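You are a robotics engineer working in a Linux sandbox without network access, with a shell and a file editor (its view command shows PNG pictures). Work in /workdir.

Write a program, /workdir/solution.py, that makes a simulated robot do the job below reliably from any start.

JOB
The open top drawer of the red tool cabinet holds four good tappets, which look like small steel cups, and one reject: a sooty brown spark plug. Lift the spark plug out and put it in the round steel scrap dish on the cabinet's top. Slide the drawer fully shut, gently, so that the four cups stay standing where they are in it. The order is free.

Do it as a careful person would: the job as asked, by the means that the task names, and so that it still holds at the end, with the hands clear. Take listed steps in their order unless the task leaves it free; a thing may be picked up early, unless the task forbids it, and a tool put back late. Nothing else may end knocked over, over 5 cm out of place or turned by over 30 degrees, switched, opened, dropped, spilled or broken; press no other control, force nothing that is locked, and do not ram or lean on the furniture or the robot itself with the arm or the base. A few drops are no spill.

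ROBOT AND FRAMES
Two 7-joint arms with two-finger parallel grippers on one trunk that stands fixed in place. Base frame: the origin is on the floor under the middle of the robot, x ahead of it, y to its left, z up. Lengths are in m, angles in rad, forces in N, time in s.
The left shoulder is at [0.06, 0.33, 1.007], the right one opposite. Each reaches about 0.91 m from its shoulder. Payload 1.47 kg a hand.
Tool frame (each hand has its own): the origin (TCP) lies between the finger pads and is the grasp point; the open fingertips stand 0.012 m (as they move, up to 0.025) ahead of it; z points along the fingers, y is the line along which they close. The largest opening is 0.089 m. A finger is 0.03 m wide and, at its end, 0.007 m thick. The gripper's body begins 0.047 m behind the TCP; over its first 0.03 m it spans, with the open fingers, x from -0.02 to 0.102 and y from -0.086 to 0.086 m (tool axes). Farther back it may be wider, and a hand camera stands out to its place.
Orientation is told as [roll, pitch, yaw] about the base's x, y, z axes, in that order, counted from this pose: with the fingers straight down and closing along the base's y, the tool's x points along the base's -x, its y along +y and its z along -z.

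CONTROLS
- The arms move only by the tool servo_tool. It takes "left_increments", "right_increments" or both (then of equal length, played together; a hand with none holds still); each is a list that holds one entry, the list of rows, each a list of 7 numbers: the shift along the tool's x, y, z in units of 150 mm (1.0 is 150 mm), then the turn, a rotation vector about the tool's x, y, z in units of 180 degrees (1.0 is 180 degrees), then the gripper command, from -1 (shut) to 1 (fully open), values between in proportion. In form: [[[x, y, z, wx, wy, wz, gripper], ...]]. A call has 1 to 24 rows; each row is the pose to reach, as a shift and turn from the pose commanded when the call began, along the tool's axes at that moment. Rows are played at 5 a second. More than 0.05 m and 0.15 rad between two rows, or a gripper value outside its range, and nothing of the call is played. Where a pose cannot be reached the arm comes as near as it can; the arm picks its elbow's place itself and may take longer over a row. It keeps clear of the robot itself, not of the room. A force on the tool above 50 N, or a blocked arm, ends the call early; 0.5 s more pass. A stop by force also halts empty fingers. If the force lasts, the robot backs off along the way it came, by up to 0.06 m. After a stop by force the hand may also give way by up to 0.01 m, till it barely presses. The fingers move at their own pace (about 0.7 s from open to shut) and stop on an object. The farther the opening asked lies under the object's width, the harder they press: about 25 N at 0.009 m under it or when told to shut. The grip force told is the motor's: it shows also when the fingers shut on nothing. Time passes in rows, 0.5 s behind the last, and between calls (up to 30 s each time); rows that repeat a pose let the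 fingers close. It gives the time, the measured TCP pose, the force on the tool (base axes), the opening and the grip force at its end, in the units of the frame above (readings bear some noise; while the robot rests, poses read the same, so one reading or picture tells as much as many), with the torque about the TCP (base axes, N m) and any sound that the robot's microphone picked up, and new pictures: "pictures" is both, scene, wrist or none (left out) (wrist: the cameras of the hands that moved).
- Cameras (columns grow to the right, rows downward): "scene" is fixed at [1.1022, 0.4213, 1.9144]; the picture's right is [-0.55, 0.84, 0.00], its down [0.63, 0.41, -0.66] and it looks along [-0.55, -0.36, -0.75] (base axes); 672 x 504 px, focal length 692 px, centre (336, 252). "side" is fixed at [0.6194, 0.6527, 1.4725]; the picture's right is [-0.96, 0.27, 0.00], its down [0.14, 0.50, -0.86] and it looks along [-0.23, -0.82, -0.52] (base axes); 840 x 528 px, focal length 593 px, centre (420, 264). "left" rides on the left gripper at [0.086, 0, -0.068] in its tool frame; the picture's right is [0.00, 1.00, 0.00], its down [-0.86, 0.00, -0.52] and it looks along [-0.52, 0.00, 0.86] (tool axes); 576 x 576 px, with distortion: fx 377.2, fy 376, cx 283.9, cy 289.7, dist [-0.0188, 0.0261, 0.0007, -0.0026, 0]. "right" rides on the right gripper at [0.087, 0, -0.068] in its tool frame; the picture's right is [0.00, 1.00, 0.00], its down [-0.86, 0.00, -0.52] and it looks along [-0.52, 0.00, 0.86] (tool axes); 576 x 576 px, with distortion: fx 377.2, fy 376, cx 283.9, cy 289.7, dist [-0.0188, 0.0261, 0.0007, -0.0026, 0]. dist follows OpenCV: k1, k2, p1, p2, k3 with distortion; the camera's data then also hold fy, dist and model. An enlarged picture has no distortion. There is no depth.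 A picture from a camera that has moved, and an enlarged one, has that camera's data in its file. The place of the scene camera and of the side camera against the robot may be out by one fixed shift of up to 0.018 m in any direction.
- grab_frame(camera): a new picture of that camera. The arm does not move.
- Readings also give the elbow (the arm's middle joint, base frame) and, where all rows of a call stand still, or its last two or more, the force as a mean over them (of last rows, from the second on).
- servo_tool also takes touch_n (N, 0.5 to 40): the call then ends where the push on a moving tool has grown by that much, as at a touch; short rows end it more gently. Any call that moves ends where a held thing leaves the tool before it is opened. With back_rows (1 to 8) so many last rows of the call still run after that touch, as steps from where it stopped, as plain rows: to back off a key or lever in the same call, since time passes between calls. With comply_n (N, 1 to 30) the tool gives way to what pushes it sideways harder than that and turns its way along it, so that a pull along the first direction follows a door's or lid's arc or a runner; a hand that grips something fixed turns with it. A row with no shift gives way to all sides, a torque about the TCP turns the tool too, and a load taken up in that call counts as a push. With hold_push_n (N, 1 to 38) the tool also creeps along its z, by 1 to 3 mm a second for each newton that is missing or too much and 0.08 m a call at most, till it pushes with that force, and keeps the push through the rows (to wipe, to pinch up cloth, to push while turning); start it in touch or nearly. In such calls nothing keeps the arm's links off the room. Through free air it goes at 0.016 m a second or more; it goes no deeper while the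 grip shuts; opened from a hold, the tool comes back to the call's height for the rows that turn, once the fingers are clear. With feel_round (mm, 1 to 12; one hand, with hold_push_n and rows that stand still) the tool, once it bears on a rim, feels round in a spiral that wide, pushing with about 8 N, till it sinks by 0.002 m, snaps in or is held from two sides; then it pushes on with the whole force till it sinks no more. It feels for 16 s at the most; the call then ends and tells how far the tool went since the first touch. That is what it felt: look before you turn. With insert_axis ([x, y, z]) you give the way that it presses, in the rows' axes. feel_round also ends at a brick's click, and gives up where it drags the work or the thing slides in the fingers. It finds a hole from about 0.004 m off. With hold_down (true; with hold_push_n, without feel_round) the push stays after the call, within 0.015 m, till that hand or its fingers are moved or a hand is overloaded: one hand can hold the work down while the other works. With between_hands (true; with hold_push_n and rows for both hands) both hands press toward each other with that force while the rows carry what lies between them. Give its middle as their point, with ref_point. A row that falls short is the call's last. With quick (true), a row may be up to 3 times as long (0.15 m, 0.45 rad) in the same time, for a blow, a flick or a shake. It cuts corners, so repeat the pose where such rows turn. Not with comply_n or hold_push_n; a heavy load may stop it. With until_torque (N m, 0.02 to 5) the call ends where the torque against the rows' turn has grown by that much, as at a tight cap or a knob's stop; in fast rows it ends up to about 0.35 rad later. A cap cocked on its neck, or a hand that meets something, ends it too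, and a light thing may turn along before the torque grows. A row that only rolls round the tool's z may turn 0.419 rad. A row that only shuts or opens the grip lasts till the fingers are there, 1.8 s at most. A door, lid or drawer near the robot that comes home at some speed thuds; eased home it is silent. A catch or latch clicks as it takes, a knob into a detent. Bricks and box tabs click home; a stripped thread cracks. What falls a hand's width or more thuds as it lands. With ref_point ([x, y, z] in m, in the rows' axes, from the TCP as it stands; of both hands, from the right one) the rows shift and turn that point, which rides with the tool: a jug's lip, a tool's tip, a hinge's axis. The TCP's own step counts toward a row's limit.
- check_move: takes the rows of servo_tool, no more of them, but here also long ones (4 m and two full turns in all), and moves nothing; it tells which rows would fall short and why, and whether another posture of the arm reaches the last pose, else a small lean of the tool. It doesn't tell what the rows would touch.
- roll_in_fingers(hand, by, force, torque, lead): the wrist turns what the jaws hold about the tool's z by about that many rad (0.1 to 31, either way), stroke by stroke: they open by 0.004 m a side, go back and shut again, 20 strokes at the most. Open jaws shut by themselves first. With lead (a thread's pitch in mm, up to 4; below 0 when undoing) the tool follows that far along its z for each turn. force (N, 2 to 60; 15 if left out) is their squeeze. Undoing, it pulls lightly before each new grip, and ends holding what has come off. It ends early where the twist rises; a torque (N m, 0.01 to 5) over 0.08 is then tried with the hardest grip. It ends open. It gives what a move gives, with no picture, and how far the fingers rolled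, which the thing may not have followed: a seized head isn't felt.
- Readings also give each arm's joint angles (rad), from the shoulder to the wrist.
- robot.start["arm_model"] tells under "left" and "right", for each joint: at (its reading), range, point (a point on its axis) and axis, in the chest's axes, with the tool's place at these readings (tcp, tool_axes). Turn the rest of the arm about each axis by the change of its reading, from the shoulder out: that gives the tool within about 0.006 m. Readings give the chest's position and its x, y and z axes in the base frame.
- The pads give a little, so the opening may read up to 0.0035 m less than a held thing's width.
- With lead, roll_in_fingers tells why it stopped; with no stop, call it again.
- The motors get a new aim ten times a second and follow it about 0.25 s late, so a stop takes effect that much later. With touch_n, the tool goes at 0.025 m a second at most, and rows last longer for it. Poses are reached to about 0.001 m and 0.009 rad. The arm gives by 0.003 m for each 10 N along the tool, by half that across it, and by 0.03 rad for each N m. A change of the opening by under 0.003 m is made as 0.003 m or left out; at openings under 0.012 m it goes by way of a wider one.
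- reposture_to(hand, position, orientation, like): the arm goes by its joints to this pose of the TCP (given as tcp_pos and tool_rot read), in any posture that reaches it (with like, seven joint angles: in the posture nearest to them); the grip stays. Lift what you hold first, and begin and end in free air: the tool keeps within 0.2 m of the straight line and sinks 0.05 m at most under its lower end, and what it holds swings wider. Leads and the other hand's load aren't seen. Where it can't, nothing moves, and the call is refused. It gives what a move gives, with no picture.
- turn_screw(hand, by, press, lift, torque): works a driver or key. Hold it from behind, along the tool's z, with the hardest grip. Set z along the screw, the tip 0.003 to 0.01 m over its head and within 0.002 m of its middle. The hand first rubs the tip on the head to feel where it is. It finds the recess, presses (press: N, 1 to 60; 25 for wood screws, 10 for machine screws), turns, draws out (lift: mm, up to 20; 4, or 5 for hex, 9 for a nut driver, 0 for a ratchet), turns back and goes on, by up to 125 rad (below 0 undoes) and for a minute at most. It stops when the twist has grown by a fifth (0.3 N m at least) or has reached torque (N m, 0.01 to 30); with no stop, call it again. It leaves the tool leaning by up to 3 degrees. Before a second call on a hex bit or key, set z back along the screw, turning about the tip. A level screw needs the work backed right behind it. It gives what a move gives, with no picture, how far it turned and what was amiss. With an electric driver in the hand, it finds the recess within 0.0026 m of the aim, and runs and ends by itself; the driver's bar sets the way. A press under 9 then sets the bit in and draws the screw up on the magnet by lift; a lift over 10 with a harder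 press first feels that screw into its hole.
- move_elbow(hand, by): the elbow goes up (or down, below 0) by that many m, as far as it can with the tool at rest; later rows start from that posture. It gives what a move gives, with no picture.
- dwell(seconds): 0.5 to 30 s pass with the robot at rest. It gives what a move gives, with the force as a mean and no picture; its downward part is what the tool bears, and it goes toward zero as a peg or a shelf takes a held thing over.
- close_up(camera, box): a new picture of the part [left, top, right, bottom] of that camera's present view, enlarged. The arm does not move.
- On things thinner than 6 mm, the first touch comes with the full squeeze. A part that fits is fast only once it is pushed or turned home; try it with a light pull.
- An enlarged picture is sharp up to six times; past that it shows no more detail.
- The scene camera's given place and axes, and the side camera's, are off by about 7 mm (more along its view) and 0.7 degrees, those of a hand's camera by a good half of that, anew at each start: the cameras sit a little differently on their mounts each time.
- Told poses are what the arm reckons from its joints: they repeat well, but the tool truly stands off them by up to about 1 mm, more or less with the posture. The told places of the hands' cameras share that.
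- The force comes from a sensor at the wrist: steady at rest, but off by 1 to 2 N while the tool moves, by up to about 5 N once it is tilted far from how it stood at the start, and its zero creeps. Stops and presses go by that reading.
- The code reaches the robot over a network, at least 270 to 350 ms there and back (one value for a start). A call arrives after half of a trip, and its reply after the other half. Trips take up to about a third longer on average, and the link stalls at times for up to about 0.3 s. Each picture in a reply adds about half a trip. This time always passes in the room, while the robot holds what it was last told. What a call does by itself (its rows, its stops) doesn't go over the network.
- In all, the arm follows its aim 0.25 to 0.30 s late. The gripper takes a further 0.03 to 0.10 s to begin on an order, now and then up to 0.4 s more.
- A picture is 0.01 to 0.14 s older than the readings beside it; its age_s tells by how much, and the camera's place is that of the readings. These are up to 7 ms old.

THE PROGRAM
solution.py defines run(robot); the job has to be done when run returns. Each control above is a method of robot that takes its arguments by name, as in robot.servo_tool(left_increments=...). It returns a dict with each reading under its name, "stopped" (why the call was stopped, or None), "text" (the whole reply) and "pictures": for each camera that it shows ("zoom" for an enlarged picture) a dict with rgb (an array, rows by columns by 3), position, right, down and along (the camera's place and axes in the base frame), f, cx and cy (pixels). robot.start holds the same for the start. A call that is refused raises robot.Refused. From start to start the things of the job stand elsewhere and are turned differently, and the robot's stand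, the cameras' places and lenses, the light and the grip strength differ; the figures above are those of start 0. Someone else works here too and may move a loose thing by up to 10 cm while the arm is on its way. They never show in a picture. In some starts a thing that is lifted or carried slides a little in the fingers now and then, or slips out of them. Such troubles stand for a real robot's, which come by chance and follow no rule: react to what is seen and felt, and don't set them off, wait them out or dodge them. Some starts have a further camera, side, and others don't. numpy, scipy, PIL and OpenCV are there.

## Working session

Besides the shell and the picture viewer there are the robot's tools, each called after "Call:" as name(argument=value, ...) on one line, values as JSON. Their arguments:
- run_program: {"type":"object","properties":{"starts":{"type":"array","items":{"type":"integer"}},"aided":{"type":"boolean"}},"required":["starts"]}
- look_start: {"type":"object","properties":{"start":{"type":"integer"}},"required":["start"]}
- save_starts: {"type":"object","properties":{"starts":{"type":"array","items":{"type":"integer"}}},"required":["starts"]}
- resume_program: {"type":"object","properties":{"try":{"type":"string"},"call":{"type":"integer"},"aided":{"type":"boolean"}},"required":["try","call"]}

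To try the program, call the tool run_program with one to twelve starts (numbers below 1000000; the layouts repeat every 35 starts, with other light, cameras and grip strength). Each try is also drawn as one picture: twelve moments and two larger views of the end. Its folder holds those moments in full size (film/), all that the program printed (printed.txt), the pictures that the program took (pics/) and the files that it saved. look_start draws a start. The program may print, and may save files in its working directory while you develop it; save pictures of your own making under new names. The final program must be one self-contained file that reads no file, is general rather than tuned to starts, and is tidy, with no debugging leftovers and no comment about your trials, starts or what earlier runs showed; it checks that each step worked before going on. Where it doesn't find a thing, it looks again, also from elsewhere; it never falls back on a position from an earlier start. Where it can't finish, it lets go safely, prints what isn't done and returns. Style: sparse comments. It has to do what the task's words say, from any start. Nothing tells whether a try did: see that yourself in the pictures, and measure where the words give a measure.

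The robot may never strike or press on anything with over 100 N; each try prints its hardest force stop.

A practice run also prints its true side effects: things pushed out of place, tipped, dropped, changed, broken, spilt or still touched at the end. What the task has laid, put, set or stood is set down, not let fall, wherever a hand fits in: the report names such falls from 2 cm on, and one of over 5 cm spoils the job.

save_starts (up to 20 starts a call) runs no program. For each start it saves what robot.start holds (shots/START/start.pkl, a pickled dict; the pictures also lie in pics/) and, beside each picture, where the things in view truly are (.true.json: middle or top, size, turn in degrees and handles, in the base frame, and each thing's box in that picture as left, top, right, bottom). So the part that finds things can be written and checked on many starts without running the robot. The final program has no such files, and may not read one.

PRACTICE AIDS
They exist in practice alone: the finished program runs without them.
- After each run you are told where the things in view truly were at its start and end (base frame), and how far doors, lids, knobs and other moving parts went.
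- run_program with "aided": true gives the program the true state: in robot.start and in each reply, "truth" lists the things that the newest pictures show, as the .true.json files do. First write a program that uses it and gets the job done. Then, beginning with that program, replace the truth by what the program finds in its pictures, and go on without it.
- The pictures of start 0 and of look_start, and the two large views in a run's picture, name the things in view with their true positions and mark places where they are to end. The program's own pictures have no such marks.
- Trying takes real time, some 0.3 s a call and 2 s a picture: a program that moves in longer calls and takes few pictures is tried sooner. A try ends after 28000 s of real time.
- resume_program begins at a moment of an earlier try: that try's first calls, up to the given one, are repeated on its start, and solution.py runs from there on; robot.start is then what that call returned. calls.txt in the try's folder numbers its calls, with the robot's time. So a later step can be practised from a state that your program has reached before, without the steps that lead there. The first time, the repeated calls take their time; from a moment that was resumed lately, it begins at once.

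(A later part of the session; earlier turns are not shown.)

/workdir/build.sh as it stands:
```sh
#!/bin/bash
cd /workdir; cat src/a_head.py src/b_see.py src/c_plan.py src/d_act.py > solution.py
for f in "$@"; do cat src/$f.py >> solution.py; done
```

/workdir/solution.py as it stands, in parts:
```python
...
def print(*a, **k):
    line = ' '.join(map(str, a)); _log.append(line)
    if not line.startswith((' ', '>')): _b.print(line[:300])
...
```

Call:
run_program(starts=[0,3,10,19,22,27], aided=true)

```text
start 0: the program ran to its end; ended at 157 s after 83 calls; force stops 0; side effects: none; picture: runs/019_start0/film.png
truly, at the start (base frame, m): sooty spark plug middle [0.587, 0.05, 0.848], turned -135.0 degrees; steel parts dish middle [0.675, -0.107, 0.981], turned -152.0 degrees; top tool cabinet drawer middle [0.633, 0.145, 0.863], slid to 0.22 (shut 0.0, open 0.375)
truly, at the end (base frame, m): sooty spark plug middle [0.666, -0.091, 0.986], turned -159.0 degrees; steel parts dish middle [0.675, -0.107, 0.981], turned -152.0 degrees; top tool cabinet drawer middle [0.789, -0.011, 0.863], slid to -0.0 (shut 0.0, open 0.375)
truly, parts that move: top tool cabinet drawer slides from 0 (shut) to 375 (open) mm: 220 at the start, -0 to 220 on the way, -0 at the end; second tool cabinet drawer slides from 0 (shut) to 375 (open) mm: 0 at the start, 0 to 0 on the way, 0 at the end
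kind belief
plug belief [0.55155889 0.0811181  0.8475    ]
dish belief [ 0.74758521 -0.05089689  1.002     ]
search_plug pick deliver search_dish peer let_go search_plug slide | grasps 3

start 3: the program ran to its end; ended at 173 s after 87 calls; force stops 0; side effects: none; picture: runs/019_start3/film.png
truly, at the start (base frame, m): sooty spark plug middle [0.622, 0.085, 0.848], turned -135.0 degrees; steel parts dish middle [0.725, -0.16, 0.981], turned 152.0 degrees; top tool cabinet drawer middle [0.669, 0.18, 0.863], slid to 0.22 (shut 0.0, open 0.375)
truly, at the end (base frame, m): sooty spark plug middle [0.729, -0.176, 0.986], turned -110.0 degrees; steel parts dish middle [0.725, -0.16, 0.981], turned 152.0 degrees; top tool cabinet drawer middle [0.824, 0.025, 0.863], slid to -0.0 (shut 0.0, open 0.375)
truly, parts that move: top tool cabinet drawer slides from 0 (shut) to 375 (open) mm: 220 at the start, -0 to 220 on the way, -0 at the end; second tool cabinet drawer slides from 0 (shut) to 375 (open) mm: 0 at the start, 0 to 0 on the way, 0 at the end; fourth tool cabinet drawer slides from 0 (shut) to 375 (open) mm: 0 at the start, 0 to 0 on the way, 0 at the end
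kind belief
plug belief [0.59325853 0.16154376 0.8475    ]
dish belief [ 0.80212063 -0.10418796  1.002     ]
search_plug pick deliver search_dish peer let_go search_plug slide | grasps 2

start 10: the program ran to its end; ended at 132 s after 69 calls; force stops 0; side effects: none; picture: runs/019_start10/film.png
truly, at the start (base frame, m): sooty spark plug middle [0.45, -0.38, 0.848], turned 180.0 degrees; steel parts dish middle [0.386, -0.71, 0.981], turned -41.0 degrees; top tool cabinet drawer middle [0.55, -0.346, 0.863], slid to 0.22 (shut 0.0, open 0.375); bucket tappet middle [0.35, -0.339, 0.85], turned 180.0 degrees; rusty nut middle [0.368, -0.697, 0.978], turned 39.0 degrees; rusty washer middle [0.4, -0.693, 0.975], turned -1.0 degrees
truly, at the end (base frame, m): sooty spark plug middle [0.397, -0.706, 0.986], turned 103.0 degrees; steel parts dish middle [0.386, -0.71, 0.981], turned -41.0 degrees; top tool cabinet drawer middle [0.55, -0.566, 0.863], slid to -0.0 (shut 0.0, open 0.375); rusty nut middle [0.368, -0.697, 0.978], turned 39.0 degrees; rusty washer middle [0.399, -0.692, 0.975], turned -1.0 degrees; rusty washer middle [0.373, -0.728, 0.975], turned 79.0 degrees; rusty nut middle [0.403, -0.727, 0.978], turned -41.0 degrees; bucket tappet middle [0.35, -0.56, 0.85], turned 180.0 degrees; bucket tappet middle [0.55, -0.56, 0.85], turned 180.0 degrees
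truly, parts that move: top tool cabinet drawer slides from 0 (shut) to 375 (open) mm: 220 at the start, -0 to 220 on the way, -0 at the end; second tool cabinet drawer slides from 0 (shut) to 375 (open) mm: 0 at the start, 0 to 0 on the way, 0 at the end; third tool cabinet drawer slides from 0 (shut) to 375 (open) mm: 0 at the start, 0 to 0 on the way, 0 at the end; fourth tool cabinet drawer slides from 0 (shut) to 375 (open) mm: 0 at the start, 0 to 0 on the way, 0 at the end
kind belief
plug belief [ 0.45620117 -0.30849107  0.8475    ]
dish belief [ 0.30550803 -0.66067491  1.002     ]
search_plug pick deliver let_go search_plug slide | grasps 3

start 19: the program ran to its end; ended at 206 s after 106 calls; force stops 0; side effects: none; picture: runs/019_start19/film.png
truly, at the start (base frame, m): sooty spark plug middle [0.587, 0.05, 0.848], turned -135.0 degrees; steel parts dish middle [0.725, -0.035, 0.981], turned -136.0 degrees; top tool cabinet drawer middle [0.633, 0.145, 0.863], slid to 0.22 (shut 0.0, open 0.375); bucket tappet middle [0.487, 0.008, 0.85], turned -135.0 degrees; rusty nut middle [0.709, -0.05, 0.978], turned -136.0 degrees; rusty washer middle [0.708, -0.02, 0.975], turned -16.0 degrees
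truly, at the end (base frame, m): sooty spark plug middle [0.724, -0.015, 0.984], turned -162.0 degrees; steel parts dish middle [0.725, -0.035, 0.981], turned -136.0 degrees; top tool cabinet drawer middle [0.789, -0.011, 0.863], slid to -0.0 (shut 0.0, open 0.375)
truly, parts that move: top tool cabinet drawer slides from 0 (shut) to 375 (open) mm: 220 at the start, -0 to 220 on the way, -0 at the end; second tool cabinet drawer slides from 0 (shut) to 375 (open) mm: 0 at the start, 0 to 0 on the way, 0 at the end; third tool cabinet drawer slides from 0 (shut) to 375 (open) mm: 0 at the start, 0 to 0 on the way, 0 at the end
kind belief
plug belief [0.52724216 0.08374951 0.8475    ]
dish belief [ 0.8187632  -0.05415767  1.002     ]
search_plug pick deliver lay_on_top let_go search_plug pick deliver let_go search_plug slide | grasps 4

start 22: the program ran to its end; ended at 157 s after 76 calls; force stops 0; side effects: none; picture: runs/019_start22/film.png
truly, at the start (base frame, m): sooty spark plug middle [0.551, 0.085, 0.848], turned -135.0 degrees; steel parts dish middle [0.774, -0.125, 0.981], turned -22.0 degrees; top tool cabinet drawer middle [0.598, 0.18, 0.863], slid to 0.22 (shut 0.0, open 0.375); bucket tappet middle [0.452, 0.043, 0.85], turned -135.0 degrees
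truly, at the end (base frame, m): sooty spark plug middle [0.786, -0.114, 0.987], turned -158.0 degrees; steel parts dish middle [0.774, -0.125, 0.981], turned -22.0 degrees; top tool cabinet drawer middle [0.753, 0.024, 0.863], slid to -0.0 (shut 0.0, open 0.375)
truly, parts that move: top tool cabinet drawer slides from 0 (shut) to 375 (open) mm: 220 at the start, -0 to 220 on the way, -0 at the end; second tool cabinet drawer slides from 0 (shut) to 375 (open) mm: 0 at the start, 0 to 0 on the way, 0 at the end; third tool cabinet drawer slides from 0 (shut) to 375 (open) mm: 0 at the start, 0 to 0 on the way, 0 at the end; fourth tool cabinet drawer slides from 0 (shut) to 375 (open) mm: 0 at the start, 0 to 0 on the way, 0 at the end
kind belief
plug belief [0.50756781 0.11646956 0.8475    ]
dish belief [ 0.77440583 -0.22604534  1.002     ]
search_plug pick deliver let_go search_plug slide | grasps 2

start 27: the program ran to its end; ended at 167 s after 86 calls; force stops 0; side effects: none; picture: runs/019_start27/film.png
truly, at the start (base frame, m): sooty spark plug middle [0.587, 0.05, 0.848], turned -135.0 degrees; steel parts dish middle [0.667, -0.105, 0.981], turned 26.0 degrees; top tool cabinet drawer middle [0.633, 0.145, 0.863], slid to 0.22 (shut 0.0, open 0.375); rusty nut middle [0.648, -0.116, 0.978], turned 106.0 degrees
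truly, at the end (base frame, m): sooty spark plug middle [0.668, -0.105, 0.985], turned 176.0 degrees; steel parts dish middle [0.667, -0.105, 0.981], turned 26.0 degrees; top tool cabinet drawer middle [0.789, -0.011, 0.863], slid to -0.0 (shut 0.0, open 0.375)
truly, parts that move: top tool cabinet drawer slides from 0 (shut) to 375 (open) mm: 220 at the start, -0 to 220 on the way, -0 at the end; second tool cabinet drawer slides from 0 (shut) to 375 (open) mm: 0 at the start, 0 to 0 on the way, 0 at the end; third tool cabinet drawer slides from 0 (shut) to 375 (open) mm: 0 at the start, 0 to 0 on the way, 0 at the end
kind belief
plug belief [0.5714613  0.10919971 0.8475    ]
dish belief [ 0.76287527 -0.08952725  1.002     ]
search_plug pick deliver search_dish peer let_go search_plug slide | grasps 2
```

```bash
cd /workdir && ./build.sh && tail -20 solution.py && grep -n "truth\|open(\|pickle\|#" solution.py && md5sum solution.py && cp solution.py keep_v3.py && python - <<'EOF'
import random
random.seed(7)
used={39,40,42,46,48,49,50,51,52,54,57,65,1008,2021,3333,10007,25013,77777,123456,250019,480031,654321,777001,999983}
l=list(range(35)); random.shuffle(l)
s=[35*random.randrange(3,28000)+k for k in l]
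assert not used&set(s)
print(s[:12]);print(s[12:24]);print(s[24:])
EOF
```

```text
            try:
                self.rise(arm)
                self.park(arm)
            except Trouble as trouble:
                print(f"not done: taking the {arm.name} hand away ({trouble})")


def run(robot):
    job = Job(robot)
    steps = [("finding the cabinet and the dish", job.survey),
             ("putting the spark plug in the dish", job.scrap_plug),
             ("shutting the drawer", job.shut_drawer)]
    try:
        while steps:
            steps[0][1]()
            steps.pop(0)
    except Trouble as trouble:
        print(f"not done: {'; '.join(name for name, _ in steps)} ({trouble})")
    if job.cabinet:
        job.withdraw()
15:# Cabinet frame: u points out of the front from the top's front edge, v along that edge, z is height.
25:# Plug sections as (from, to, radius) along its axis, from the middle of the steel body to the thread.
149:# ---------------------------------------------------------------- shapes
207:# ---------------------------------------------------------------- seeing
550:# ---------------------------------------------------------------- planning
572:        height[u < -DEPTH] = 3  # the wall behind
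810:# ---------------------------------------------------------------- moving
952:# ---------------------------------------------------------------- the job
1035:        if arm.reach.radius(arm.pose.p) > 0.85:  # too far out to rise straight up
c94129682fa7d0e2ac107959238d0174  solution.py
[165519, 620215, 135199, 654855, 353908, 642645, 936089, 782282, 207387, 118292, 667121, 655233]
[732830, 215587, 427183, 111853, 628292, 816829, 72119, 647373, 68490, 710034, 236291, 569431]
[780431, 609928, 490501, 891516, 360377, 534091, 671652, 519823, 414810, 343884, 285025]
```

Call:
run_program(starts=[165519,620215,135199,654855,353908,642645,936089,782282,207387,118292,667121,655233])

```text
start 165519: the program ran to its end; ended at 137 s after 71 calls; force stops 0; side effects: none; picture: runs/020_start165519/film.png
truly, at the start (base frame, m): sooty spark plug middle [0.551, 0.085, 0.848], turned -135.0 degrees; steel parts dish middle [0.711, -0.122, 0.981], turned 51.0 degrees; top tool cabinet drawer middle [0.598, 0.18, 0.863], slid to 0.22 (shut 0.0, open 0.375); bucket tappet middle [0.452, 0.043, 0.85], turned -135.0 degrees
truly, at the end (base frame, m): sooty spark plug middle [0.697, -0.114, 0.986], turned -146.0 degrees; steel parts dish middle [0.711, -0.122, 0.981], turned 51.0 degrees; top tool cabinet drawer middle [0.753, 0.024, 0.863], slid to -0.0 (shut 0.0, open 0.375)
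truly, parts that move: top tool cabinet drawer slides from 0 (shut) to 375 (open) mm: 220 at the start, -0 to 220 on the way, -0 at the end; second tool cabinet drawer slides from 0 (shut) to 375 (open) mm: 0 at the start, 0 to 0 on the way, 0 at the end; third tool cabinet drawer slides from 0 (shut) to 375 (open) mm: 0 at the start, 0 to 0 on the way, 0 at the end; fourth tool cabinet drawer slides from 0 (shut) to 375 (open) mm: 0 at the start, 0 to 0 on the way, 0 at the end

start 620215: the program ran to its end; ended at 139 s after 69 calls; force stops 0; side effects: none; picture: runs/020_start620215/film.png
truly, at the start (base frame, m): sooty spark plug middle [0.587, 0.05, 0.848], turned -135.0 degrees; steel parts dish middle [0.685, -0.285, 0.981], turned 32.0 degrees; top tool cabinet drawer middle [0.633, 0.145, 0.863], slid to 0.22 (shut 0.0, open 0.375); bucket tappet middle [0.487, 0.008, 0.85], turned -135.0 degrees; rusty washer middle [0.673, -0.266, 0.975], turned 72.0 degrees; rusty nut middle [0.667, -0.297, 0.978], turned 112.0 degrees; rusty nut middle [0.704, -0.273, 0.978], turned 32.0 degrees; rusty washer middle [0.698, -0.302, 0.975], turned 152.0 degrees
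truly, at the end (base frame, m): sooty spark plug middle [0.668, -0.273, 0.987], turned -114.0 degrees; steel parts dish middle [0.685, -0.285, 0.981], turned 32.0 degrees; top tool cabinet drawer middle [0.789, -0.011, 0.863], slid to -0.0 (shut 0.0, open 0.375); rusty nut middle [0.667, -0.298, 0.978], turned 112.0 degrees
truly, parts that move: top tool cabinet drawer slides from 0 (shut) to 375 (open) mm: 220 at the start, -0 to 220 on the way, -0 at the end; second tool cabinet drawer slides from 0 (shut) to 375 (open) mm: 0 at the start, 0 to 0 on the way, 0 at the end

start 135199: the program ran to its end; ended at 137 s after 71 calls; force stops 0; side effects: none; picture: runs/020_start135199/film.png
truly, at the start (base frame, m): sooty spark plug middle [0.587, 0.05, 0.848], turned -135.0 degrees; steel parts dish middle [0.636, -0.175, 0.981], turned -21.0 degrees; top tool cabinet drawer middle [0.633, 0.145, 0.863], slid to 0.22 (shut 0.0, open 0.375); rusty nut middle [0.615, -0.168, 0.978], turned 59.0 degrees; rusty washer middle [0.63, -0.196, 0.975], turned 99.0 degrees; rusty washer middle [0.643, -0.154, 0.975], turned 19.0 degrees; rusty nut middle [0.656, -0.182, 0.978], turned -21.0 degrees; bucket tappet middle [0.487, 0.008, 0.85], turned -135.0 degrees
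truly, at the end (base frame, m): sooty spark plug middle [0.639, -0.16, 0.986], turned 166.0 degrees; steel parts dish middle [0.636, -0.175, 0.981], turned -21.0 degrees; top tool cabinet drawer middle [0.789, -0.011, 0.863], slid to -0.0 (shut 0.0, open 0.375)
truly, parts that move: top tool cabinet drawer slides from 0 (shut) to 375 (open) mm: 220 at the start, -0 to 220 on the way, -0 at the end; second tool cabinet drawer slides from 0 (shut) to 375 (open) mm: 0 at the start, 0 to 0 on the way, 0 at the end; fourth tool cabinet drawer slides from 0 (shut) to 375 (open) mm: 0 at the start, 0 to 0 on the way, 0 at the end

start 654855: the program ran to its end; ended at 138 s after 71 calls; force stops 0; side effects: none; picture: runs/020_start654855/film.png
truly, at the start (base frame, m): sooty spark plug middle [0.587, 0.05, 0.848], turned -135.0 degrees; steel parts dish middle [0.682, -0.141, 0.981], turned 124.0 degrees; top tool cabinet drawer middle [0.633, 0.145, 0.863], slid to 0.22 (shut 0.0, open 0.375); rusty washer middle [0.664, -0.154, 0.975], turned 164.0 degrees; rusty nut middle [0.669, -0.123, 0.978], turned 124.0 degrees; rusty nut middle [0.695, -0.159, 0.978], turned -156.0 degrees; rusty washer middle [0.699, -0.127, 0.975], turned -116.0 degrees; bucket tappet middle [0.487, 0.008, 0.85], turned -135.0 degrees
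truly, at the end (base frame, m): sooty spark plug middle [0.665, -0.143, 0.987], turned -91.0 degrees; steel parts dish middle [0.682, -0.141, 0.981], turned 124.0 degrees; top tool cabinet drawer middle [0.789, -0.011, 0.863], slid to -0.0 (shut 0.0, open 0.375)
truly, parts that move: top tool cabinet drawer slides from 0 (shut) to 375 (open) mm: 220 at the start, -0 to 220 on the way, -0 at the end; second tool cabinet drawer slides from 0 (shut) to 375 (open) mm: 0 at the start, 0 to 0 on the way, 0 at the end; third tool cabinet drawer slides from 0 (shut) to 375 (open) mm: 0 at the start, 0 to 0 on the way, 0 at the end

start 353908: the program ran to its end; ended at 134 s after 69 calls; force stops 0; side effects: none; picture: runs/020_start353908/film.png
truly, at the start (base frame, m): sooty spark plug middle [0.622, 0.085, 0.848], turned -135.0 degrees; steel parts dish middle [0.775, 0.017, 0.981], turned 58.0 degrees; top tool cabinet drawer middle [0.669, 0.18, 0.863], slid to 0.22 (shut 0.0, open 0.375); bucket tappet middle [0.523, 0.043, 0.85], turned -135.0 degrees; rusty nut middle [0.764, -0.002, 0.978], turned 138.0 degrees; rusty washer middle [0.756, 0.028, 0.975], turned 98.0 degrees
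truly, at the end (base frame, m): sooty spark plug middle [0.765, 0.026, 0.987], turned 170.0 degrees; steel parts dish middle [0.775, 0.017, 0.981], turned 58.0 degrees; top tool cabinet drawer middle [0.824, 0.025, 0.863], slid to -0.0 (shut 0.0, open 0.375)
truly, parts that move: top tool cabinet drawer slides from 0 (shut) to 375 (open) mm: 220 at the start, -0 to 220 on the way, -0 at the end; second tool cabinet drawer slides from 0 (shut) to 375 (open) mm: 0 at the start, 0 to 0 on the way, 0 at the end; third tool cabinet drawer slides from 0 (shut) to 375 (open) mm: 0 at the start, 0 to 0 on the way, 0 at the end; fourth tool cabinet drawer slides from 0 (shut) to 375 (open) mm: 0 at the start, 0 to 0 on the way, 0 at the end

start 642645: the program ran to its end; ended at 124 s after 63 calls; force stops 0; side effects: none; picture: runs/020_start642645/film.png
truly, at the start (base frame, m): sooty spark plug middle [0.45, -0.38, 0.848], turned 180.0 degrees; steel parts dish middle [0.386, -0.71, 0.981], turned -41.0 degrees; top tool cabinet drawer middle [0.55, -0.346, 0.863], slid to 0.22 (shut 0.0, open 0.375)
truly, at the end (base frame, m): sooty spark plug middle [0.386, -0.708, 0.985], turned -172.0 degrees; steel parts dish middle [0.386, -0.71, 0.981], turned -41.0 degrees; top tool cabinet drawer middle [0.55, -0.566, 0.863], slid to -0.0 (shut 0.0, open 0.375); rusty nut middle [0.36, -0.698, 0.978], turned 37.0 degrees; rusty washer middle [0.4, -0.693, 0.975], turned -1.0 degrees; rusty nut middle [0.403, -0.724, 0.978], turned -40.0 degrees; rusty washer middle [0.373, -0.728, 0.975], turned 79.0 degrees; bucket tappet middle [0.35, -0.56, 0.85], turned 180.0 degrees; bucket tappet middle [0.55, -0.56, 0.85], turned 180.0 degrees
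truly, parts that move: top tool cabinet drawer slides from 0 (shut) to 375 (open) mm: 220 at the start, -0 to 220 on the way, -0 at the end; second tool cabinet drawer slides from 0 (shut) to 375 (open) mm: 0 at the start, 0 to 0 on the way, 0 at the end

start 936089: the program ran to its end; ended at 141 s after 72 calls; force stops 0; side effects: none; picture: runs/020_start936089/film.png
truly, at the start (base frame, m): sooty spark plug middle [0.587, 0.05, 0.848], turned -135.0 degrees; steel parts dish middle [0.769, -0.229, 0.981], turned 51.0 degrees; top tool cabinet drawer middle [0.633, 0.145, 0.863], slid to 0.22 (shut 0.0, open 0.375)
truly, at the end (base frame, m): sooty spark plug middle [0.757, -0.219, 0.986], turned -153.0 degrees; steel parts dish middle [0.769, -0.229, 0.981], turned 51.0 degrees; top tool cabinet drawer middle [0.789, -0.011, 0.863], slid to -0.0 (shut 0.0, open 0.375)
truly, parts that move: top tool cabinet drawer slides from 0 (shut) to 375 (open) mm: 220 at the start, -0 to 220 on the way, -0 at the end; second tool cabinet drawer slides from 0 (shut) to 375 (open) mm: 0 at the start, 0 to 0 on the way, 0 at the end; third tool cabinet drawer slides from 0 (shut) to 375 (open) mm: 0 at the start, 0 to 0 on the way, 0 at the end; fourth tool cabinet drawer slides from 0 (shut) to 375 (open) mm: 0 at the start, 0 to 0 on the way, 0 at the end

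start 782282: the program ran to its end; ended at 126 s after 67 calls; force stops 0; side effects: none; picture: runs/020_start782282/film.png
truly, at the start (base frame, m): sooty spark plug middle [0.657, 0.021, 0.848], turned -45.0 degrees; steel parts dish middle [0.814, 0.09, 0.981], turned -112.0 degrees; top tool cabinet drawer middle [0.562, 0.068, 0.863], slid to 0.22 (shut 0.0, open 0.375); bucket tappet middle [0.558, 0.063, 0.85], turned -45.0 degrees; bucket tappet middle [0.501, 0.12, 0.85], turned -45.0 degrees; bucket tappet middle [0.445, 0.176, 0.85], turned -45.0 degrees
truly, at the end (base frame, m): sooty spark plug middle [0.795, 0.098, 0.986], turned -21.0 degrees; steel parts dish middle [0.814, 0.09, 0.981], turned -112.0 degrees; top tool cabinet drawer middle [0.718, 0.223, 0.863], slid to -0.0 (shut 0.0, open 0.375); safety goggles middle [0.663, 0.395, 0.997], turned -35.0 degrees
truly, parts that move: top tool cabinet drawer slides from 0 (shut) to 375 (open) mm: 220 at the start, -0 to 220 on the way, -0 at the end; second tool cabinet drawer slides from 0 (shut) to 375 (open) mm: 0 at the start, 0 to 0 on the way, 0 at the end

start 207387: the program ran to its end; ended at 138 s after 72 calls; force stops 0; side effects: none; picture: runs/020_start207387/film.png
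truly, at the start (base frame, m): sooty spark plug middle [0.587, 0.05, 0.848], turned -135.0 degrees; steel parts dish middle [0.762, -0.064, 0.981], turned 136.0 degrees; top tool cabinet drawer middle [0.633, 0.145, 0.863], slid to 0.22 (shut 0.0, open 0.375)
truly, at the end (base frame, m): sooty spark plug middle [0.744, -0.074, 0.984], turned -142.0 degrees; steel parts dish middle [0.762, -0.064, 0.981], turned 136.0 degrees; top tool cabinet drawer middle [0.789, -0.011, 0.863], slid to -0.0 (shut 0.0, open 0.375)
truly, parts that move: top tool cabinet drawer slides from 0 (shut) to 375 (open) mm: 220 at the start, -0 to 220 on the way, -0 at the end; second tool cabinet drawer slides from 0 (shut) to 375 (open) mm: 0 at the start, 0 to 0 on the way, 0 at the end; third tool cabinet drawer slides from 0 (shut) to 375 (open) mm: 0 at the start, 0 to 0 on the way, 0 at the end; fourth tool cabinet drawer slides from 0 (shut) to 375 (open) mm: 0 at the start, 0 to 0 on the way, 0 at the end

start 118292: the program ran to its end; ended at 137 s after 71 calls; force stops 0; side effects: none; picture: runs/020_start118292/film.png
truly, at the start (base frame, m): sooty spark plug middle [0.587, 0.05, 0.848], turned -135.0 degrees; steel parts dish middle [0.667, -0.105, 0.981], turned 26.0 degrees; top tool cabinet drawer middle [0.633, 0.145, 0.863], slid to 0.22 (shut 0.0, open 0.375); rusty nut middle [0.648, -0.116, 0.978], turned 106.0 degrees
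truly, at the end (base frame, m): sooty spark plug middle [0.66, -0.09, 0.986], turned -145.0 degrees; steel parts dish middle [0.667, -0.105, 0.981], turned 26.0 degrees; top tool cabinet drawer middle [0.789, -0.011, 0.863], slid to -0.0 (shut 0.0, open 0.375)
truly, parts that move: top tool cabinet drawer slides from 0 (shut) to 375 (open) mm: 220 at the start, -0 to 220 on the way, -0 at the end; second tool cabinet drawer slides from 0 (shut) to 375 (open) mm: 0 at the start, 0 to 0 on the way, 0 at the end; third tool cabinet drawer slides from 0 (shut) to 375 (open) mm: 0 at the start, 0 to 0 on the way, 0 at the end; fourth tool cabinet drawer slides from 0 (shut) to 375 (open) mm: 0 at the start, 0 to 0 on the way, 0 at the end

start 667121: the program ran to its end; ended at 137 s after 68 calls; force stops 0; side effects: none; picture: runs/020_start667121/film.png
truly, at the start (base frame, m): sooty spark plug middle [0.587, 0.05, 0.848], turned -135.0 degrees; steel parts dish middle [0.797, -0.288, 0.981], turned -178.0 degrees; top tool cabinet drawer middle [0.633, 0.145, 0.863], slid to 0.22 (shut 0.0, open 0.375); bucket tappet middle [0.487, 0.008, 0.85], turned -135.0 degrees
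truly, at the end (base frame, m): sooty spark plug middle [0.819, -0.266, 0.986], turned -156.0 degrees; steel parts dish middle [0.797, -0.288, 0.981], turned -178.0 degrees; top tool cabinet drawer middle [0.789, -0.011, 0.863], slid to -0.0 (shut 0.0, open 0.375)
truly, parts that move: top tool cabinet drawer slides from 0 (shut) to 375 (open) mm: 220 at the start, -0 to 220 on the way, -0 at the end; second tool cabinet drawer slides from 0 (shut) to 375 (open) mm: 0 at the start, 0 to 0 on the way, 0 at the end

start 655233: the program ran to its end; ended at 151 s after 75 calls; force stops 0; side effects: none; picture: runs/020_start655233/film.png
truly, at the start (base frame, m): sooty spark plug middle [0.587, 0.05, 0.848], turned -135.0 degrees; steel parts dish middle [0.675, -0.057, 0.981], turned 130.0 degrees; top tool cabinet drawer middle [0.633, 0.145, 0.863], slid to 0.22 (shut 0.0, open 0.375); rusty washer middle [0.659, -0.072, 0.975], turned 170.0 degrees; rusty nut middle [0.661, -0.04, 0.978], turned 130.0 degrees; bucket tappet middle [0.487, 0.008, 0.85], turned -135.0 degrees
truly, at the end (base frame, m): sooty spark plug middle [0.668, -0.063, 0.986], turned -107.0 degrees; steel parts dish middle [0.675, -0.057, 0.981], turned 130.0 degrees; top tool cabinet drawer middle [0.789, -0.011, 0.863], slid to -0.0 (shut 0.0, open 0.375)
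truly, parts that move: top tool cabinet drawer slides from 0 (shut) to 375 (open) mm: 220 at the start, -0 to 220 on the way, -0 at the end; second tool cabinet drawer slides from 0 (shut) to 375 (open) mm: 0 at the start, 0 to 0 on the way, 0 at the end
```

View /workdir/runs/020_start655233/film.png

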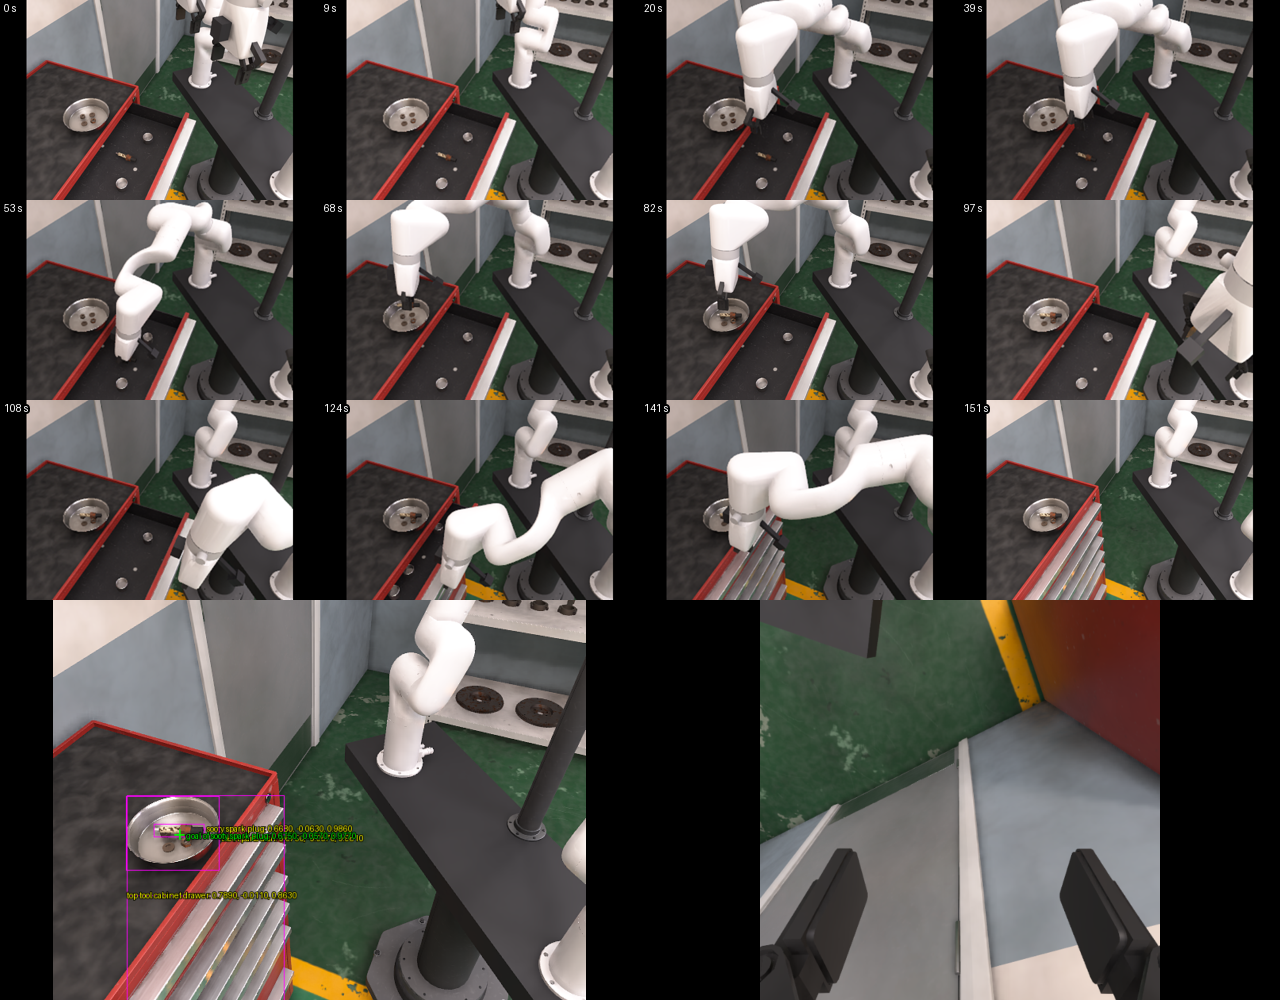

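```bash
cd /workdir && cat runs/020_*/printed.txt | head; cat runs/020_start655233/calls.txt | cut -c1-170 | head -90; ls runs/020_start655233; grep -il "thud\|click" runs/020_*/calls.txt
```

```text
1 1.7 s grab_frame
2 2.3 s grab_frame
3 3.1 s grab_frame
4 3.6 s grab_frame
5 5.9 s check_move
6 9.0 s servo_tool
7 9.3 s check_move
8 10.7 s servo_tool
9 11.0 s check_move
10 14.1 s servo_tool
11 14.5 s check_move
12 16.7 s servo_tool
13 17.1 s grab_frame
14 18.6 s check_move
15 19.7 s servo_tool
16 21.8 s servo_tool
17 22.1 s check_move
18 29.6 s servo_tool
19 29.9 s grab_frame
20 31.4 s check_move
21 38.8 s servo_tool
22 39.2 s check_move
23 40.4 s servo_tool
24 40.8 s check_move
25 48.2 s servo_tool
26 48.5 s check_move
27 50.8 s servo_tool
28 53.2 s servo_tool
29 53.6 s check_move
30 61.7 s servo_tool
31 62.1 s check_move
32 64.8 s servo_tool
33 65.1 s grab_frame
34 66.1 s check_move
35 68.0 s servo_tool
36 68.3 s check_move
37 69.4 s servo_tool
38 69.8 s check_move
39 73.2 s servo_tool
40 75.1 s servo_tool
41 75.4 s check_move
42 78.5 s servo_tool
43 80.6 s servo_tool
44 80.9 s grab_frame
45 81.5 s grab_frame
46 82.4 s grab_frame
47 82.9 s grab_frame
48 84.3 s check_move
49 86.8 s servo_tool
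50 87.1 s check_move
51 91.8 s servo_tool
52 92.2 s check_move
53 97.1 s servo_tool
54 97.4 s check_move
55 102.2 s servo_tool
56 102.6 s check_move
57 104.9 s servo_tool
58 105.2 s grab_frame
59 107.9 s servo_tool
60 108.2 s check_move
61 114.2 s servo_tool
62 118.8 s servo_tool
63 124.5 s servo_tool
64 127.8 s servo_tool
65 132.5 s servo_tool
66 132.8 s check_move
67 134.9 s servo_tool
68 135.2 s check_move
69 141.1 s servo_tool
70 143.4 s servo_tool
71 143.7 s grab_frame
72 144.3 s check_move
73 146.6 s servo_tool
74 146.9 s check_move
75 151.2 s servo_tool
calls.txt
film
film.png
pics
printed.txt
solution.py
```

Call:
run_program(starts=[732830,215587,427183,111853,628292,816829,72119,647373,68490,710034,236291,569431])

```text
start 732830: the program ran to its end; ended at 138 s after 72 calls; force stops 0; side effects: none; picture: runs/021_start732830/film.png
truly, at the start (base frame, m): sooty spark plug middle [0.587, 0.05, 0.848], turned -135.0 degrees; steel parts dish middle [0.675, -0.107, 0.981], turned -152.0 degrees; top tool cabinet drawer middle [0.633, 0.145, 0.863], slid to 0.22 (shut 0.0, open 0.375)
truly, at the end (base frame, m): sooty spark plug middle [0.673, -0.105, 0.986], turned 169.0 degrees; steel parts dish middle [0.675, -0.107, 0.981], turned -152.0 degrees; top tool cabinet drawer middle [0.789, -0.011, 0.863], slid to -0.0 (shut 0.0, open 0.375)
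truly, parts that move: top tool cabinet drawer slides from 0 (shut) to 375 (open) mm: 220 at the start, -0 to 220 on the way, -0 at the end; second tool cabinet drawer slides from 0 (shut) to 375 (open) mm: 0 at the start, 0 to 0 on the way, 0 at the end

start 215587: the program ran to its end; ended at 145 s after 75 calls; force stops 0; side effects: none; picture: runs/021_start215587/film.png
truly, at the start (base frame, m): sooty spark plug middle [0.551, 0.085, 0.848], turned -135.0 degrees; steel parts dish middle [0.774, -0.125, 0.981], turned -22.0 degrees; top tool cabinet drawer middle [0.598, 0.18, 0.863], slid to 0.22 (shut 0.0, open 0.375); bucket tappet middle [0.452, 0.043, 0.85], turned -135.0 degrees; bucket tappet middle [0.593, 0.185, 0.85], turned -135.0 degrees
truly, at the end (base frame, m): sooty spark plug middle [0.769, -0.131, 0.987], turned 32.0 degrees; steel parts dish middle [0.774, -0.125, 0.981], turned -22.0 degrees; top tool cabinet drawer middle [0.753, 0.025, 0.863], slid to -0.0 (shut 0.0, open 0.375)
truly, parts that move: top tool cabinet drawer slides from 0 (shut) to 375 (open) mm: 220 at the start, -0 to 220 on the way, -0 at the end; second tool cabinet drawer slides from 0 (shut) to 375 (open) mm: 0 at the start, 0 to 0 on the way, 0 at the end

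start 427183: the program ran to its end; ended at 133 s after 69 calls; force stops 0; side effects: none; picture: runs/021_start427183/film.png
truly, at the start (base frame, m): sooty spark plug middle [0.587, 0.05, 0.848], turned -135.0 degrees; steel parts dish middle [0.822, -0.3, 0.981], turned -154.0 degrees; top tool cabinet drawer middle [0.633, 0.145, 0.863], slid to 0.22 (shut 0.0, open 0.375)
truly, at the end (base frame, m): sooty spark plug middle [0.806, -0.288, 0.987], turned -171.0 degrees; steel parts dish middle [0.822, -0.3, 0.981], turned -154.0 degrees; top tool cabinet drawer middle [0.789, -0.011, 0.863], slid to -0.0 (shut 0.0, open 0.375)
truly, parts that move: top tool cabinet drawer slides from 0 (shut) to 375 (open) mm: 220 at the start, -0 to 220 on the way, -0 at the end; second tool cabinet drawer slides from 0 (shut) to 375 (open) mm: 0 at the start, 0 to 0 on the way, 0 at the end

start 111853: the program ran to its end; ended at 132 s after 67 calls; force stops 0; side effects: none; picture: runs/021_start111853/film.png
truly, at the start (base frame, m): sooty spark plug middle [0.587, 0.05, 0.848], turned -135.0 degrees; steel parts dish middle [0.681, -0.221, 0.981], turned 103.0 degrees; top tool cabinet drawer middle [0.633, 0.145, 0.863], slid to 0.22 (shut 0.0, open 0.375); rusty washer middle [0.66, -0.227, 0.975], turned 143.0 degrees; rusty nut middle [0.676, -0.2, 0.978], turned 103.0 degrees; rusty nut middle [0.687, -0.242, 0.978], turned -177.0 degrees; bucket tappet middle [0.487, 0.008, 0.85], turned -135.0 degrees; rusty washer middle [0.702, -0.215, 0.975], turned -137.0 degrees
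truly, at the end (base frame, m): sooty spark plug middle [0.686, -0.22, 0.986], turned 98.0 degrees; steel parts dish middle [0.681, -0.221, 0.981], turned 103.0 degrees; top tool cabinet drawer middle [0.789, -0.011, 0.863], slid to -0.0 (shut 0.0, open 0.375)
truly, parts that move: top tool cabinet drawer slides from 0 (shut) to 375 (open) mm: 220 at the start, -0 to 220 on the way, -0 at the end; second tool cabinet drawer slides from 0 (shut) to 375 (open) mm: 0 at the start, 0 to 0 on the way, 0 at the end

start 628292: the program ran to its end; ended at 136 s after 70 calls; force stops 0; side effects: none; picture: runs/021_start628292/film.png
truly, at the start (base frame, m): sooty spark plug middle [0.622, 0.015, 0.848], turned -135.0 degrees; steel parts dish middle [0.657, -0.213, 0.981], turned -33.0 degrees; top tool cabinet drawer middle [0.669, 0.109, 0.863], slid to 0.22 (shut 0.0, open 0.375)
truly, at the end (base frame, m): sooty spark plug middle [0.659, -0.216, 0.985], turned 127.0 degrees; steel parts dish middle [0.657, -0.213, 0.981], turned -33.0 degrees; top tool cabinet drawer middle [0.824, -0.046, 0.863], slid to -0.0 (shut 0.0, open 0.375)
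truly, parts that move: top tool cabinet drawer slides from 0 (shut) to 375 (open) mm: 220 at the start, -0 to 220 on the way, -0 at the end; second tool cabinet drawer slides from 0 (shut) to 375 (open) mm: 0 at the start, 0 to 0 on the way, 0 at the end; third tool cabinet drawer slides from 0 (shut) to 375 (open) mm: 0 at the start, 0 to 0 on the way, 0 at the end; fourth tool cabinet drawer slides from 0 (shut) to 375 (open) mm: 0 at the start, 0 to 0 on the way, 0 at the end

start 816829: the program ran to its end; ended at 132 s after 67 calls; force stops 0; side effects: none; picture: runs/021_start816829/film.png
truly, at the start (base frame, m): sooty spark plug middle [0.587, 0.05, 0.848], turned -135.0 degrees; steel parts dish middle [0.845, -0.245, 0.981], turned -87.0 degrees; top tool cabinet drawer middle [0.633, 0.145, 0.863], slid to 0.22 (shut 0.0, open 0.375)
truly, at the end (base frame, m): sooty spark plug middle [0.831, -0.247, 0.988], turned -159.0 degrees; steel parts dish middle [0.845, -0.245, 0.981], turned -87.0 degrees; top tool cabinet drawer middle [0.789, -0.011, 0.863], slid to -0.0 (shut 0.0, open 0.375)
truly, parts that move: top tool cabinet drawer slides from 0 (shut) to 375 (open) mm: 220 at the start, -0 to 220 on the way, -0 at the end; second tool cabinet drawer slides from 0 (shut) to 375 (open) mm: 0 at the start, 0 to 0 on the way, 0 at the end

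start 72119: the program ran to its end; ended at 139 s after 71 calls; force stops 0; side effects: none; picture: runs/021_start72119/film.png
truly, at the start (base frame, m): sooty spark plug middle [0.587, 0.05, 0.848], turned -135.0 degrees; steel parts dish middle [0.725, -0.035, 0.981], turned -136.0 degrees; top tool cabinet drawer middle [0.633, 0.145, 0.863], slid to 0.22 (shut 0.0, open 0.375); bucket tappet middle [0.487, 0.008, 0.85], turned -135.0 degrees
truly, at the end (base frame, m): sooty spark plug middle [0.705, -0.036, 0.987], turned -158.0 degrees; steel parts dish middle [0.725, -0.035, 0.981], turned -136.0 degrees; top tool cabinet drawer middle [0.789, -0.011, 0.863], slid to -0.0 (shut 0.0, open 0.375)
truly, parts that move: top tool cabinet drawer slides from 0 (shut) to 375 (open) mm: 220 at the start, -0 to 220 on the way, -0 at the end; second tool cabinet drawer slides from 0 (shut) to 375 (open) mm: 0 at the start, 0 to 0 on the way, 0 at the end; third tool cabinet drawer slides from 0 (shut) to 375 (open) mm: 0 at the start, 0 to 0 on the way, 0 at the end; fourth tool cabinet drawer slides from 0 (shut) to 375 (open) mm: 0 at the start, 0 to 0 on the way, 0 at the end

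start 647373: the program ran to its end; ended at 137 s after 72 calls; force stops 0; side effects: none; picture: runs/021_start647373/film.png
truly, at the start (base frame, m): sooty spark plug middle [0.551, 0.085, 0.848], turned -135.0 degrees; steel parts dish middle [0.693, -0.25, 0.981], turned -76.0 degrees; top tool cabinet drawer middle [0.598, 0.18, 0.863], slid to 0.22 (shut 0.0, open 0.375); bucket tappet middle [0.452, 0.043, 0.85], turned -135.0 degrees; bucket tappet middle [0.593, 0.185, 0.85], turned -135.0 degrees
truly, at the end (base frame, m): sooty spark plug middle [0.677, -0.245, 0.986], turned -101.0 degrees; steel parts dish middle [0.693, -0.25, 0.981], turned -76.0 degrees; top tool cabinet drawer middle [0.753, 0.025, 0.863], slid to -0.0 (shut 0.0, open 0.375)
truly, parts that move: top tool cabinet drawer slides from 0 (shut) to 375 (open) mm: 220 at the start, -0 to 220 on the way, -0 at the end; second tool cabinet drawer slides from 0 (shut) to 375 (open) mm: 0 at the start, 0 to 0 on the way, 0 at the end

start 68490: the program ran to its end; ended at 135 s after 73 calls; force stops 0; side effects: none; picture: runs/021_start68490/film.png
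truly, at the start (base frame, m): sooty spark plug middle [0.587, 0.121, 0.848], turned -135.0 degrees; steel parts dish middle [0.711, -0.033, 0.981], turned -43.0 degrees; top tool cabinet drawer middle [0.633, 0.215, 0.863], slid to 0.22 (shut 0.0, open 0.375); rusty nut middle [0.694, -0.019, 0.978], turned 37.0 degrees; rusty washer middle [0.697, -0.05, 0.975], turned 77.0 degrees; bucket tappet middle [0.487, 0.079, 0.85], turned -135.0 degrees; rusty nut middle [0.727, -0.048, 0.978], turned -43.0 degrees; rusty washer middle [0.725, -0.017, 0.975], turned -3.0 degrees
truly, at the end (base frame, m): sooty spark plug middle [0.696, -0.047, 0.988], turned 34.0 degrees; steel parts dish middle [0.711, -0.033, 0.981], turned -43.0 degrees; top tool cabinet drawer middle [0.789, 0.06, 0.863], slid to -0.0 (shut 0.0, open 0.375)
truly, parts that move: top tool cabinet drawer slides from 0 (shut) to 375 (open) mm: 220 at the start, -0 to 220 on the way, -0 at the end; second tool cabinet drawer slides from 0 (shut) to 375 (open) mm: 0 at the start, 0 to 0 on the way, 0 at the end; third tool cabinet drawer slides from 0 (shut) to 375 (open) mm: 0 at the start, 0 to 0 on the way, 0 at the end; fourth tool cabinet drawer slides from 0 (shut) to 375 (open) mm: 0 at the start, 0 to 0 on the way, 0 at the end

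start 710034: the program ran to its end; ended at 132 s after 70 calls; force stops 0; side effects: none; picture: runs/021_start710034/film.png
truly, at the start (base frame, m): sooty spark plug middle [0.587, 0.05, 0.848], turned -135.0 degrees; steel parts dish middle [0.651, -0.085, 0.981], turned -117.0 degrees; top tool cabinet drawer middle [0.633, 0.145, 0.863], slid to 0.22 (shut 0.0, open 0.375)
truly, at the end (base frame, m): sooty spark plug middle [0.65, -0.078, 0.985], turned -115.0 degrees; steel parts dish middle [0.651, -0.085, 0.981], turned -117.0 degrees; top tool cabinet drawer middle [0.789, -0.011, 0.863], slid to -0.0 (shut 0.0, open 0.375)
truly, parts that move: top tool cabinet drawer slides from 0 (shut) to 375 (open) mm: 220 at the start, -0 to 220 on the way, -0 at the end; second tool cabinet drawer slides from 0 (shut) to 375 (open) mm: 0 at the start, 0 to 0 on the way, 0 at the end

start 236291: the program ran to its end; ended at 118 s after 63 calls; force stops 0; side effects: none; picture: runs/021_start236291/film.png
truly, at the start (base frame, m): sooty spark plug middle [0.38, 0.5, 0.848], turned -90.0 degrees; steel parts dish middle [0.545, 0.406, 0.981], turned -51.0 degrees; top tool cabinet drawer middle [0.346, 0.6, 0.863], slid to 0.22 (shut 0.0, open 0.375); rusty nut middle [0.53, 0.422, 0.978], turned 29.0 degrees; rusty washer middle [0.529, 0.391, 0.975], turned 69.0 degrees; rusty nut middle [0.559, 0.389, 0.978], turned -51.0 degrees; rusty washer middle [0.562, 0.42, 0.975], turned -11.0 degrees; bucket tappet middle [0.339, 0.4, 0.85], turned -90.0 degrees; bucket tappet middle [0.339, 0.6, 0.85], turned -90.0 degrees
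truly, at the end (base frame, m): sooty spark plug middle [0.548, 0.416, 0.986], turned -162.0 degrees; steel parts dish middle [0.545, 0.406, 0.981], turned -51.0 degrees; top tool cabinet drawer middle [0.566, 0.6, 0.863], slid to -0.0 (shut 0.0, open 0.375); rusty nut middle [0.524, 0.422, 0.978], turned 36.0 degrees; rusty washer middle [0.529, 0.391, 0.975], turned 69.0 degrees; rusty washer middle [0.562, 0.42, 0.975], turned -11.0 degrees; rusty nut middle [0.559, 0.389, 0.978], turned -51.0 degrees; bucket tappet middle [0.56, 0.4, 0.85], turned -90.0 degrees
truly, parts that move: top tool cabinet drawer slides from 0 (shut) to 375 (open) mm: 220 at the start, -0 to 220 on the way, -0 at the end; second tool cabinet drawer slides from 0 (shut) to 375 (open) mm: 0 at the start, 0 to 0 on the way, 0 at the end; third tool cabinet drawer slides from 0 (shut) to 375 (open) mm: 0 at the start, 0 to 0 on the way, 0 at the end; fourth tool cabinet drawer slides from 0 (shut) to 375 (open) mm: 0 at the start, 0 to 0 on the way, 0 at the end

start 569431: the program ran to its end; ended at 125 s after 63 calls; force stops 0; side effects: none; picture: runs/021_start569431/film.png
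truly, at the start (base frame, m): sooty spark plug middle [0.45, -0.38, 0.848], turned 180.0 degrees; steel parts dish middle [0.514, -0.657, 0.981], turned -178.0 degrees; top tool cabinet drawer middle [0.55, -0.346, 0.863], slid to 0.22 (shut 0.0, open 0.375); rusty washer middle [0.511, -0.635, 0.975], turned -58.0 degrees; rusty nut middle [0.492, -0.658, 0.978], turned -178.0 degrees; rusty nut middle [0.536, -0.655, 0.978], turned -98.0 degrees; rusty washer middle [0.515, -0.679, 0.975], turned -138.0 degrees; bucket tappet middle [0.35, -0.339, 0.85], turned 180.0 degrees
truly, at the end (base frame, m): sooty spark plug middle [0.515, -0.655, 0.985], turned 178.0 degrees; steel parts dish middle [0.514, -0.657, 0.981], turned -178.0 degrees; top tool cabinet drawer middle [0.55, -0.566, 0.863], slid to -0.0 (shut 0.0, open 0.375); rusty washer middle [0.511, -0.635, 0.975], turned -58.0 degrees; rusty nut middle [0.492, -0.658, 0.978], turned -178.0 degrees; rusty nut middle [0.538, -0.654, 0.978], turned -98.0 degrees; rusty washer middle [0.515, -0.679, 0.975], turned -138.0 degrees; bucket tappet middle [0.35, -0.56, 0.85], turned 180.0 degrees; bucket tappet middle [0.55, -0.56, 0.85], turned 180.0 degrees
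truly, parts that move: top tool cabinet drawer slides from 0 (shut) to 375 (open) mm: 220 at the start, -0 to 220 on the way, -0 at the end; second tool cabinet drawer slides from 0 (shut) to 375 (open) mm: 0 at the start, 0 to 0 on the way, 0 at the end; third tool cabinet drawer slides from 0 (shut) to 375 (open) mm: 0 at the start, 0 to 0 on the way, 0 at the end; fourth tool cabinet drawer slides from 0 (shut) to 375 (open) mm: 0 at the start, 0 to 0 on the way, 0 at the end
```

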